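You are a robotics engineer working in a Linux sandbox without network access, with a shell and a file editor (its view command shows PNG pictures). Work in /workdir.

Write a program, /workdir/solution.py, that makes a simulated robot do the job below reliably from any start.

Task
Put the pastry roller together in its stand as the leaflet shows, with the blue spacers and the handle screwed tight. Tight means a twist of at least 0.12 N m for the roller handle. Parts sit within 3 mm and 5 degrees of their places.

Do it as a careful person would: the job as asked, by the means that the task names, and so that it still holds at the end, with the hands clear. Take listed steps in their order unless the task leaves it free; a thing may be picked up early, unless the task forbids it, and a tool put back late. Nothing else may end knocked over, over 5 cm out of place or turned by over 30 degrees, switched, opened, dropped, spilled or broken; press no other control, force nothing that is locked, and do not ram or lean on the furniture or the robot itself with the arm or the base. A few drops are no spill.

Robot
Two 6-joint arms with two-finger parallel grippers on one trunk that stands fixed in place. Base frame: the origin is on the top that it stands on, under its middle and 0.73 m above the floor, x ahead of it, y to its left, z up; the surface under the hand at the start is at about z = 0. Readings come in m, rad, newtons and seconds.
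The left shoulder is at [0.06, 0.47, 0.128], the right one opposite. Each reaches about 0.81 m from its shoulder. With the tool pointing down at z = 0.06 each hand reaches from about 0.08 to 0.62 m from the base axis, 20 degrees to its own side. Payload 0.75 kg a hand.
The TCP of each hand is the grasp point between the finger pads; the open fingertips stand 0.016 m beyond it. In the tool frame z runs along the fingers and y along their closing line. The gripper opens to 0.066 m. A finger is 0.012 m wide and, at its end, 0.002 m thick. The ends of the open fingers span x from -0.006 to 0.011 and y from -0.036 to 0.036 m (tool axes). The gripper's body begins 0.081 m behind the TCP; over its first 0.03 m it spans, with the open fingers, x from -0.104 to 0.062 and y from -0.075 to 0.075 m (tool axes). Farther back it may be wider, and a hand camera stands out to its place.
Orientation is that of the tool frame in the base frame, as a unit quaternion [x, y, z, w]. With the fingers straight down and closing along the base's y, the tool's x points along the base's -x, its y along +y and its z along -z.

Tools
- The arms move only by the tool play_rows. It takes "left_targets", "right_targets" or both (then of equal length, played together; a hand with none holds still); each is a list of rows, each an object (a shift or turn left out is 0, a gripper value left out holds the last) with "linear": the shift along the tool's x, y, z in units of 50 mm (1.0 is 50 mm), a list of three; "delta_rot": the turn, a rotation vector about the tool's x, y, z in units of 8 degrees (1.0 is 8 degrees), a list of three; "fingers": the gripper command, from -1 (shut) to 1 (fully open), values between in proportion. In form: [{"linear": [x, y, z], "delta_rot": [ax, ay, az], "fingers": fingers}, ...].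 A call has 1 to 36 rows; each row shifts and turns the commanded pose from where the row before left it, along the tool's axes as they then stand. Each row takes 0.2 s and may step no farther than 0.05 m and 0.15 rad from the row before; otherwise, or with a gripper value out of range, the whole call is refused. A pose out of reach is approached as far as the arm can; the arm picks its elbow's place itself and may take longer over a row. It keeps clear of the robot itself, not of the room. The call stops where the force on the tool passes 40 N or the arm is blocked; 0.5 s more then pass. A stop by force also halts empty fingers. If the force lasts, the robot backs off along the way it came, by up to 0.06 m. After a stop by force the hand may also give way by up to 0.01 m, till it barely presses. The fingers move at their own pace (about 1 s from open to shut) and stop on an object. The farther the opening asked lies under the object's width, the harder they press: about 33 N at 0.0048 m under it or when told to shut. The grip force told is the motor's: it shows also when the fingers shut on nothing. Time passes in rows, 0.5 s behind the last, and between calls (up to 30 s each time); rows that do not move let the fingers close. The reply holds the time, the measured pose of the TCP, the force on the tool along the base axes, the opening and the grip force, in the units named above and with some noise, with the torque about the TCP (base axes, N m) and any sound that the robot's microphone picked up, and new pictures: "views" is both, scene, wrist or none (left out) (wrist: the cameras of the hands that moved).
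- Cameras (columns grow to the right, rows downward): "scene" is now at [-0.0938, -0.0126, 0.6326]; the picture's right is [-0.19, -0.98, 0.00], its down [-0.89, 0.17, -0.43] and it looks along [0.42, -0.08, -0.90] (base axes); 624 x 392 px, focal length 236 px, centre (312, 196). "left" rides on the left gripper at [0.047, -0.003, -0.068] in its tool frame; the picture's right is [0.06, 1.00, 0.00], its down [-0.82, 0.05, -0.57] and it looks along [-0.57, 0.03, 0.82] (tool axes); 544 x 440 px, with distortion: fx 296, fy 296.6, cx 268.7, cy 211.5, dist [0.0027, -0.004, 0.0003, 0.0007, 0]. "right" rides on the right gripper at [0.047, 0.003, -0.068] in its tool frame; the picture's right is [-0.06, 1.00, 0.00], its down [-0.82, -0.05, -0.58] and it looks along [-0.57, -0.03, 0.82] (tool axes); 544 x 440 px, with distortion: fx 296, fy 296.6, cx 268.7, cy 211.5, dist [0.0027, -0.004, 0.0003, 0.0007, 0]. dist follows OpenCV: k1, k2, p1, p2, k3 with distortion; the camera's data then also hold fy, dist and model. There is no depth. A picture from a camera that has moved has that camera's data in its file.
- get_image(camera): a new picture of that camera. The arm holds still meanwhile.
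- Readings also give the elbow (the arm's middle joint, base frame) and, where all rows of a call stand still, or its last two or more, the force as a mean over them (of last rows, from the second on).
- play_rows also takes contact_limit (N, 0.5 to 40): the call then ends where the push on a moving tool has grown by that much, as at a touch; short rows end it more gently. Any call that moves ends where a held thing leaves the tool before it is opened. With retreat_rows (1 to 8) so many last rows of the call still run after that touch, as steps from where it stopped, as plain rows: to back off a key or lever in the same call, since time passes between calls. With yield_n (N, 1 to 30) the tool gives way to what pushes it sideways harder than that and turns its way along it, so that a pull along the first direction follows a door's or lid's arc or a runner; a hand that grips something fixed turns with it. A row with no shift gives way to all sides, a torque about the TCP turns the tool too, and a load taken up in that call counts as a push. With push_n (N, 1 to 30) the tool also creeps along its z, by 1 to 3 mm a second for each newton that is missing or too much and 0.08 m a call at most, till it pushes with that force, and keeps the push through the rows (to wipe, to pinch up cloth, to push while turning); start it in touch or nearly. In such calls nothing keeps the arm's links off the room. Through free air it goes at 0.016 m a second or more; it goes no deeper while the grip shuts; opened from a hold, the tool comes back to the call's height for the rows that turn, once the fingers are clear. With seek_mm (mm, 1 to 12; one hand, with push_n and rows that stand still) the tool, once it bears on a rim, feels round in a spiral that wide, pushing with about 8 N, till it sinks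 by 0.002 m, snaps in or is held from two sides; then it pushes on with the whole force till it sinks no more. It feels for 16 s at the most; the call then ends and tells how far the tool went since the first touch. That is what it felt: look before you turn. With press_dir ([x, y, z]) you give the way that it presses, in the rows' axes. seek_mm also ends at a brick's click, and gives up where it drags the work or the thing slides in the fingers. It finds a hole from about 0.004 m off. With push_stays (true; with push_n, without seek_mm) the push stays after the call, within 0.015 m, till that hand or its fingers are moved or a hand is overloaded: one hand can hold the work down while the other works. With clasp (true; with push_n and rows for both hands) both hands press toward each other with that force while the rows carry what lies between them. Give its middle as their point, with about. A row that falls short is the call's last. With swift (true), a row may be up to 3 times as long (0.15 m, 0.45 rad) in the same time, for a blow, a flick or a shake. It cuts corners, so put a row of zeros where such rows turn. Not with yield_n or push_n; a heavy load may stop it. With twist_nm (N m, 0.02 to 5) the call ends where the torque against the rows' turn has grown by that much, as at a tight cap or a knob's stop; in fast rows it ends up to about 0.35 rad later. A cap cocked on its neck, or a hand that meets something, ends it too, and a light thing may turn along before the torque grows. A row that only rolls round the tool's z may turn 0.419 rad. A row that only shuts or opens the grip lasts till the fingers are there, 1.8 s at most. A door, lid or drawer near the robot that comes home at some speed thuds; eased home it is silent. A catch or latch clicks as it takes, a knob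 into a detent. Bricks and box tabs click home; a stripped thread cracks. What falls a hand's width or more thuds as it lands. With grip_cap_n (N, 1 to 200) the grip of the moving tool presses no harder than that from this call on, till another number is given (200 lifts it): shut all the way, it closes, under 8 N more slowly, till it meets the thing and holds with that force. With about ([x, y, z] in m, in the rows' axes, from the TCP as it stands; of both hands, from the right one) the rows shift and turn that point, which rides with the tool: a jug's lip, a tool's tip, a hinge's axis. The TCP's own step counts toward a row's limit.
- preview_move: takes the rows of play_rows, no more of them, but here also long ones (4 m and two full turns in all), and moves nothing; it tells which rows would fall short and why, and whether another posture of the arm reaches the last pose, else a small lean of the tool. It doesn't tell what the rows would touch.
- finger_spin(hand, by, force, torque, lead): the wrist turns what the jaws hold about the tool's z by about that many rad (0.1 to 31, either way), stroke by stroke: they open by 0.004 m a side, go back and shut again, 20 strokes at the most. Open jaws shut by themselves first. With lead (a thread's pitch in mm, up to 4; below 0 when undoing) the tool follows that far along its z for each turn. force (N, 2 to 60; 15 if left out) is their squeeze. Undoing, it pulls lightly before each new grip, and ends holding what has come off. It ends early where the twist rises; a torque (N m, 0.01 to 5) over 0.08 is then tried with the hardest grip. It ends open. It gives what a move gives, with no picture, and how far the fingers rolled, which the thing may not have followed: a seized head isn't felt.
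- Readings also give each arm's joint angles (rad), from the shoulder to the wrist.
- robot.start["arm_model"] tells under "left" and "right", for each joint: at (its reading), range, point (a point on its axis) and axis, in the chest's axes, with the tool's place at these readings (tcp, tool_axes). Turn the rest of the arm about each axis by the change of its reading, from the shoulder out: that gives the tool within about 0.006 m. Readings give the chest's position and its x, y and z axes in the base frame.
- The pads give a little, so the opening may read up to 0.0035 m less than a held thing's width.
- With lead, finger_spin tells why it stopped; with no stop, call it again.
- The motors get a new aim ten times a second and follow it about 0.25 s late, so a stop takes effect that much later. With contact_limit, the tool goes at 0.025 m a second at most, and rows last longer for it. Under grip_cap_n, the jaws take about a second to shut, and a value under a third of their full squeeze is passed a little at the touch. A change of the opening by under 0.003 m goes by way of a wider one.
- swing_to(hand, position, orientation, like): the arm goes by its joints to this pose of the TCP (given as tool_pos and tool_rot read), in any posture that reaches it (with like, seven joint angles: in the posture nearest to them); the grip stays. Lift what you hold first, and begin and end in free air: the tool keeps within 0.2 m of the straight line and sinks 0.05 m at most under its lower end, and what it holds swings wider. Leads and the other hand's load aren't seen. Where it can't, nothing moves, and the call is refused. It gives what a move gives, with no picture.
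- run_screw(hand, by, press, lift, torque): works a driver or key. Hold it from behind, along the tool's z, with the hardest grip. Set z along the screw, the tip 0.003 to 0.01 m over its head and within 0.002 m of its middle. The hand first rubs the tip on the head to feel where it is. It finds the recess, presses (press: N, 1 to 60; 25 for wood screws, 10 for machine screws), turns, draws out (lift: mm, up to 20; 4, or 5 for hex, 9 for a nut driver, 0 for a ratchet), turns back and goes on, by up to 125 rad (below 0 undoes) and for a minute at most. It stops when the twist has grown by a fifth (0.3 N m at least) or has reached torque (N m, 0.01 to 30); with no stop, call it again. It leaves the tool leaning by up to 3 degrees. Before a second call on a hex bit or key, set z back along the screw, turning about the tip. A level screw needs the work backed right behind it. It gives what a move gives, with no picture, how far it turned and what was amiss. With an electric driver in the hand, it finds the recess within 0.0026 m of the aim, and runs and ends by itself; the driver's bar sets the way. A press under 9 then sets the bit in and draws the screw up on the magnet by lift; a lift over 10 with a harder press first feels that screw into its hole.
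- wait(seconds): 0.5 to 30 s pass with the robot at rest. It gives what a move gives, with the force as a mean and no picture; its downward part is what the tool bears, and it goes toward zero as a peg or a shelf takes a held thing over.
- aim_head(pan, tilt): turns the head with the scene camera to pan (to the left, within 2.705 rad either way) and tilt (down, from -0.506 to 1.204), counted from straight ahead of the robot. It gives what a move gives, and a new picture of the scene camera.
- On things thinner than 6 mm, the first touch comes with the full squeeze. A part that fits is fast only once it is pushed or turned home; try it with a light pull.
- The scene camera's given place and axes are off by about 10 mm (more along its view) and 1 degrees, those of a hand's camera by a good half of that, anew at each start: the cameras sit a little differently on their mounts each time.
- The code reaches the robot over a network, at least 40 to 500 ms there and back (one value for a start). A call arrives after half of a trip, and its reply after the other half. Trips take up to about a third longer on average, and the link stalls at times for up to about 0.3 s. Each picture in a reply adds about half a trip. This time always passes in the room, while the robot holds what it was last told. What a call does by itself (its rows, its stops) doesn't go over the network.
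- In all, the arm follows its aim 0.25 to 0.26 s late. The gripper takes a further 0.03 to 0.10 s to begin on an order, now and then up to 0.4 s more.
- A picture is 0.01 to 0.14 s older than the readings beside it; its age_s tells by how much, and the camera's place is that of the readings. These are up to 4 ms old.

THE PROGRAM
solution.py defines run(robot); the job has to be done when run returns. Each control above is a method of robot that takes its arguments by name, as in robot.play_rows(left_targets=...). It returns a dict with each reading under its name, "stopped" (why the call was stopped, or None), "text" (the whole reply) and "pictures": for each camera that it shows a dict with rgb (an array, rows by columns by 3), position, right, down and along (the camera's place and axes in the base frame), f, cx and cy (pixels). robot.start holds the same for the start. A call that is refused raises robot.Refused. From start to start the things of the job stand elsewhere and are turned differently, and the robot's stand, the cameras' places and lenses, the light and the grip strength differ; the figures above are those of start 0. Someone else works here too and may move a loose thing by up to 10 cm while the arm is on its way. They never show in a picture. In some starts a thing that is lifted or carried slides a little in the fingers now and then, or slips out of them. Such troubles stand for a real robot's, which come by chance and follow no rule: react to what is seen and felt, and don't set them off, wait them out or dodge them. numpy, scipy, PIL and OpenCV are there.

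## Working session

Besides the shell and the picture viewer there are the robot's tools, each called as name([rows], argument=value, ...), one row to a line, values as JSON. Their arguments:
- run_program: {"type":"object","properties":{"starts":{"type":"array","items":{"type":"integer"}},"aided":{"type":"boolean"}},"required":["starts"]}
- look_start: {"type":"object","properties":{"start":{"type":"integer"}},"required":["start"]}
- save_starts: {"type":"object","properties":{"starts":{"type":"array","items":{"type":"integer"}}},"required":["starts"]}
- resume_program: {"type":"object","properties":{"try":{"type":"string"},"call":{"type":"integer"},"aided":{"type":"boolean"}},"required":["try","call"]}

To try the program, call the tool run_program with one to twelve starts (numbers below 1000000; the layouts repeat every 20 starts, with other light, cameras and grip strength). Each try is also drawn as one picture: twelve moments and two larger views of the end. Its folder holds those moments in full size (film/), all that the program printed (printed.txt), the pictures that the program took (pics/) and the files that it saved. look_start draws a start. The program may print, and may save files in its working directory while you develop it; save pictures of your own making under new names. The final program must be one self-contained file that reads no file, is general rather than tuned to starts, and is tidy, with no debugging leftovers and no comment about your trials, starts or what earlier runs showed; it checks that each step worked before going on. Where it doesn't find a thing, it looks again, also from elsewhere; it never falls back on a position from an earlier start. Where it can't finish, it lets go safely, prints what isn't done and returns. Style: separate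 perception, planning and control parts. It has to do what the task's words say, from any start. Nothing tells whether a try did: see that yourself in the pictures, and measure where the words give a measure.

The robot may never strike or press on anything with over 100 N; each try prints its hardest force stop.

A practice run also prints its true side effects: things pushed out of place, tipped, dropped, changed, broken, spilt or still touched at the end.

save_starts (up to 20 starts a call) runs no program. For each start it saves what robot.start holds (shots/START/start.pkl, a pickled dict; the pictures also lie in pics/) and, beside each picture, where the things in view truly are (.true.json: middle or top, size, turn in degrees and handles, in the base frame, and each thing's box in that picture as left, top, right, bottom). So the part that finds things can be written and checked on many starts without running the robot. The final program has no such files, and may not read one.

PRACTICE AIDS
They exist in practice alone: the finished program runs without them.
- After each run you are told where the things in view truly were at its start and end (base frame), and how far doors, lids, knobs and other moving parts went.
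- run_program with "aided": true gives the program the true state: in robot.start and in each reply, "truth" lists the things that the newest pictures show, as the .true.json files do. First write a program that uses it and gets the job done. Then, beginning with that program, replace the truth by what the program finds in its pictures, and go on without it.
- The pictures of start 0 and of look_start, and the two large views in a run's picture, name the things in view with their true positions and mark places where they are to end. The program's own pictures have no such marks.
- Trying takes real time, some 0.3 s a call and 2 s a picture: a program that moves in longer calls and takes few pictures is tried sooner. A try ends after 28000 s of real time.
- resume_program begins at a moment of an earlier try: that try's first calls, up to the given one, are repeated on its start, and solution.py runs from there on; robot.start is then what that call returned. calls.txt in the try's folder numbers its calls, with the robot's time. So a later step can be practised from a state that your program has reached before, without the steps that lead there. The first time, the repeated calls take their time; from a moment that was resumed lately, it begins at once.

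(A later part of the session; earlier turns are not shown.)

View /workdir/v/m.png

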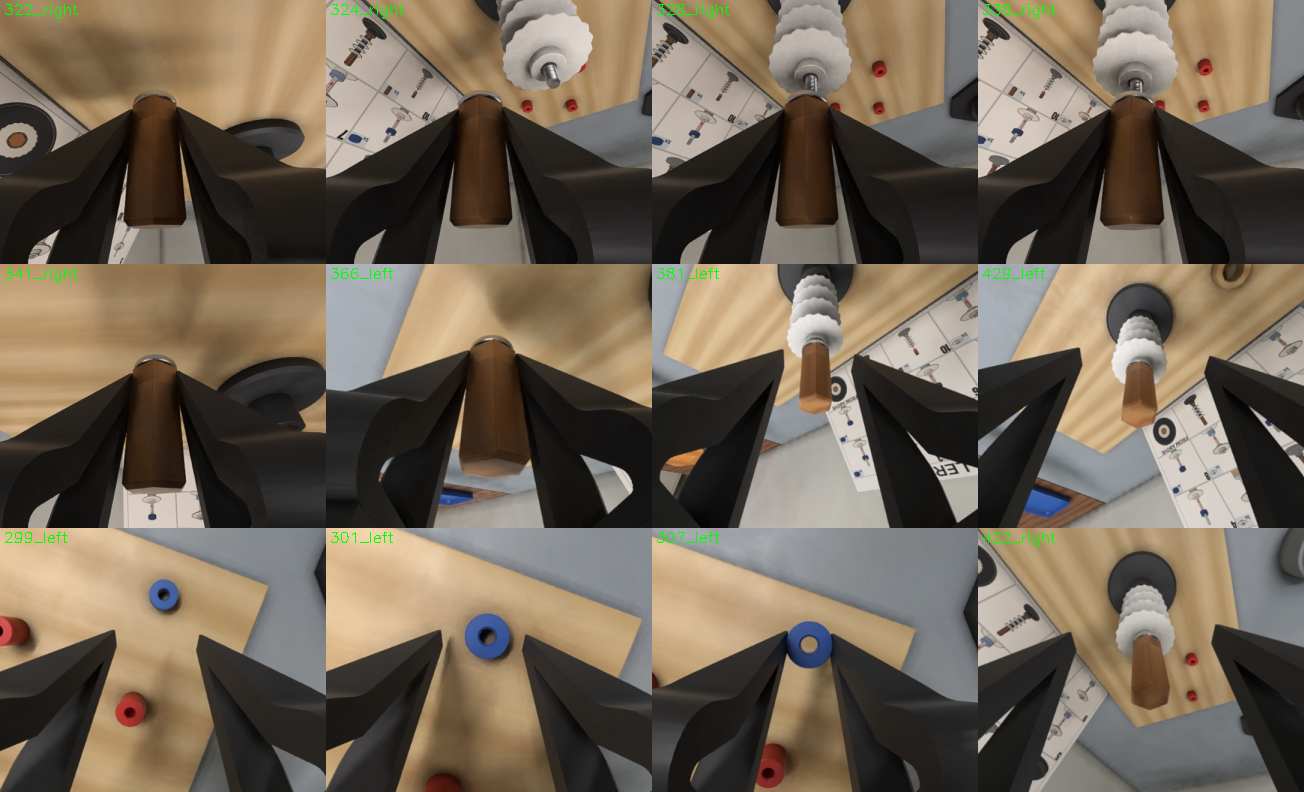

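```bash
cd /workdir && python3 - <<'E'
import glob,os,itertools
for d in sorted(glob.glob('runs/03[01]_start*')):
    c=[os.path.basename(f)[4] for f in sorted(glob.glob(d+'/pics/*.png'))]
    print(d[-3:],len(c),' '.join(k+str(len(list(g))) for k,g in itertools.groupby(c[24:])))
E
cmp solution.py runs/031_start419/solution.py && echo "solution.py is the file that was run"
```

```text
400 86 r3 l6 r6 l6 r6 l6 r6 l6 r13 l4
401 87 l12 r10 l12 r6 l6 r17
402 87 l30 r29 l4
403 91 l6 r6 l10 r18 l6 r21
404 84 l42 r14 l4
405 83 l6 r30 l6 r17
406 96 l6 r6 l14 r18 l7 r17 l4
407 84 l6 r19 l6 r6 l6 r17
408 93 l6 r6 l6 r6 l6 r6 l12 r6 l15
409 91 l34 r6 l6 r17 l4
410 91 l21 r6 l6 r6 l7 r17 l4
411 83 l6 r12 l12 r6 l6 r17
412 87 l6 r18 l10 r6 l6 r17
413 83 l12 r12 l6 r6 l6 r13 l4
414 83 l6 r53
415 83 l12 r12 l6 r6 l6 r13 l4
416 100 l18 r10 l6 r6 l6 r14 s1 l15
417 91 l6 r10 l6 r6 l10 r6 l6 r17
418 83 l6 r18 l6 r6 l6 r17
419 96 r3 l6 r18 l6 r2 s1 r9 l6 r21
solution.py is the file that was run
```

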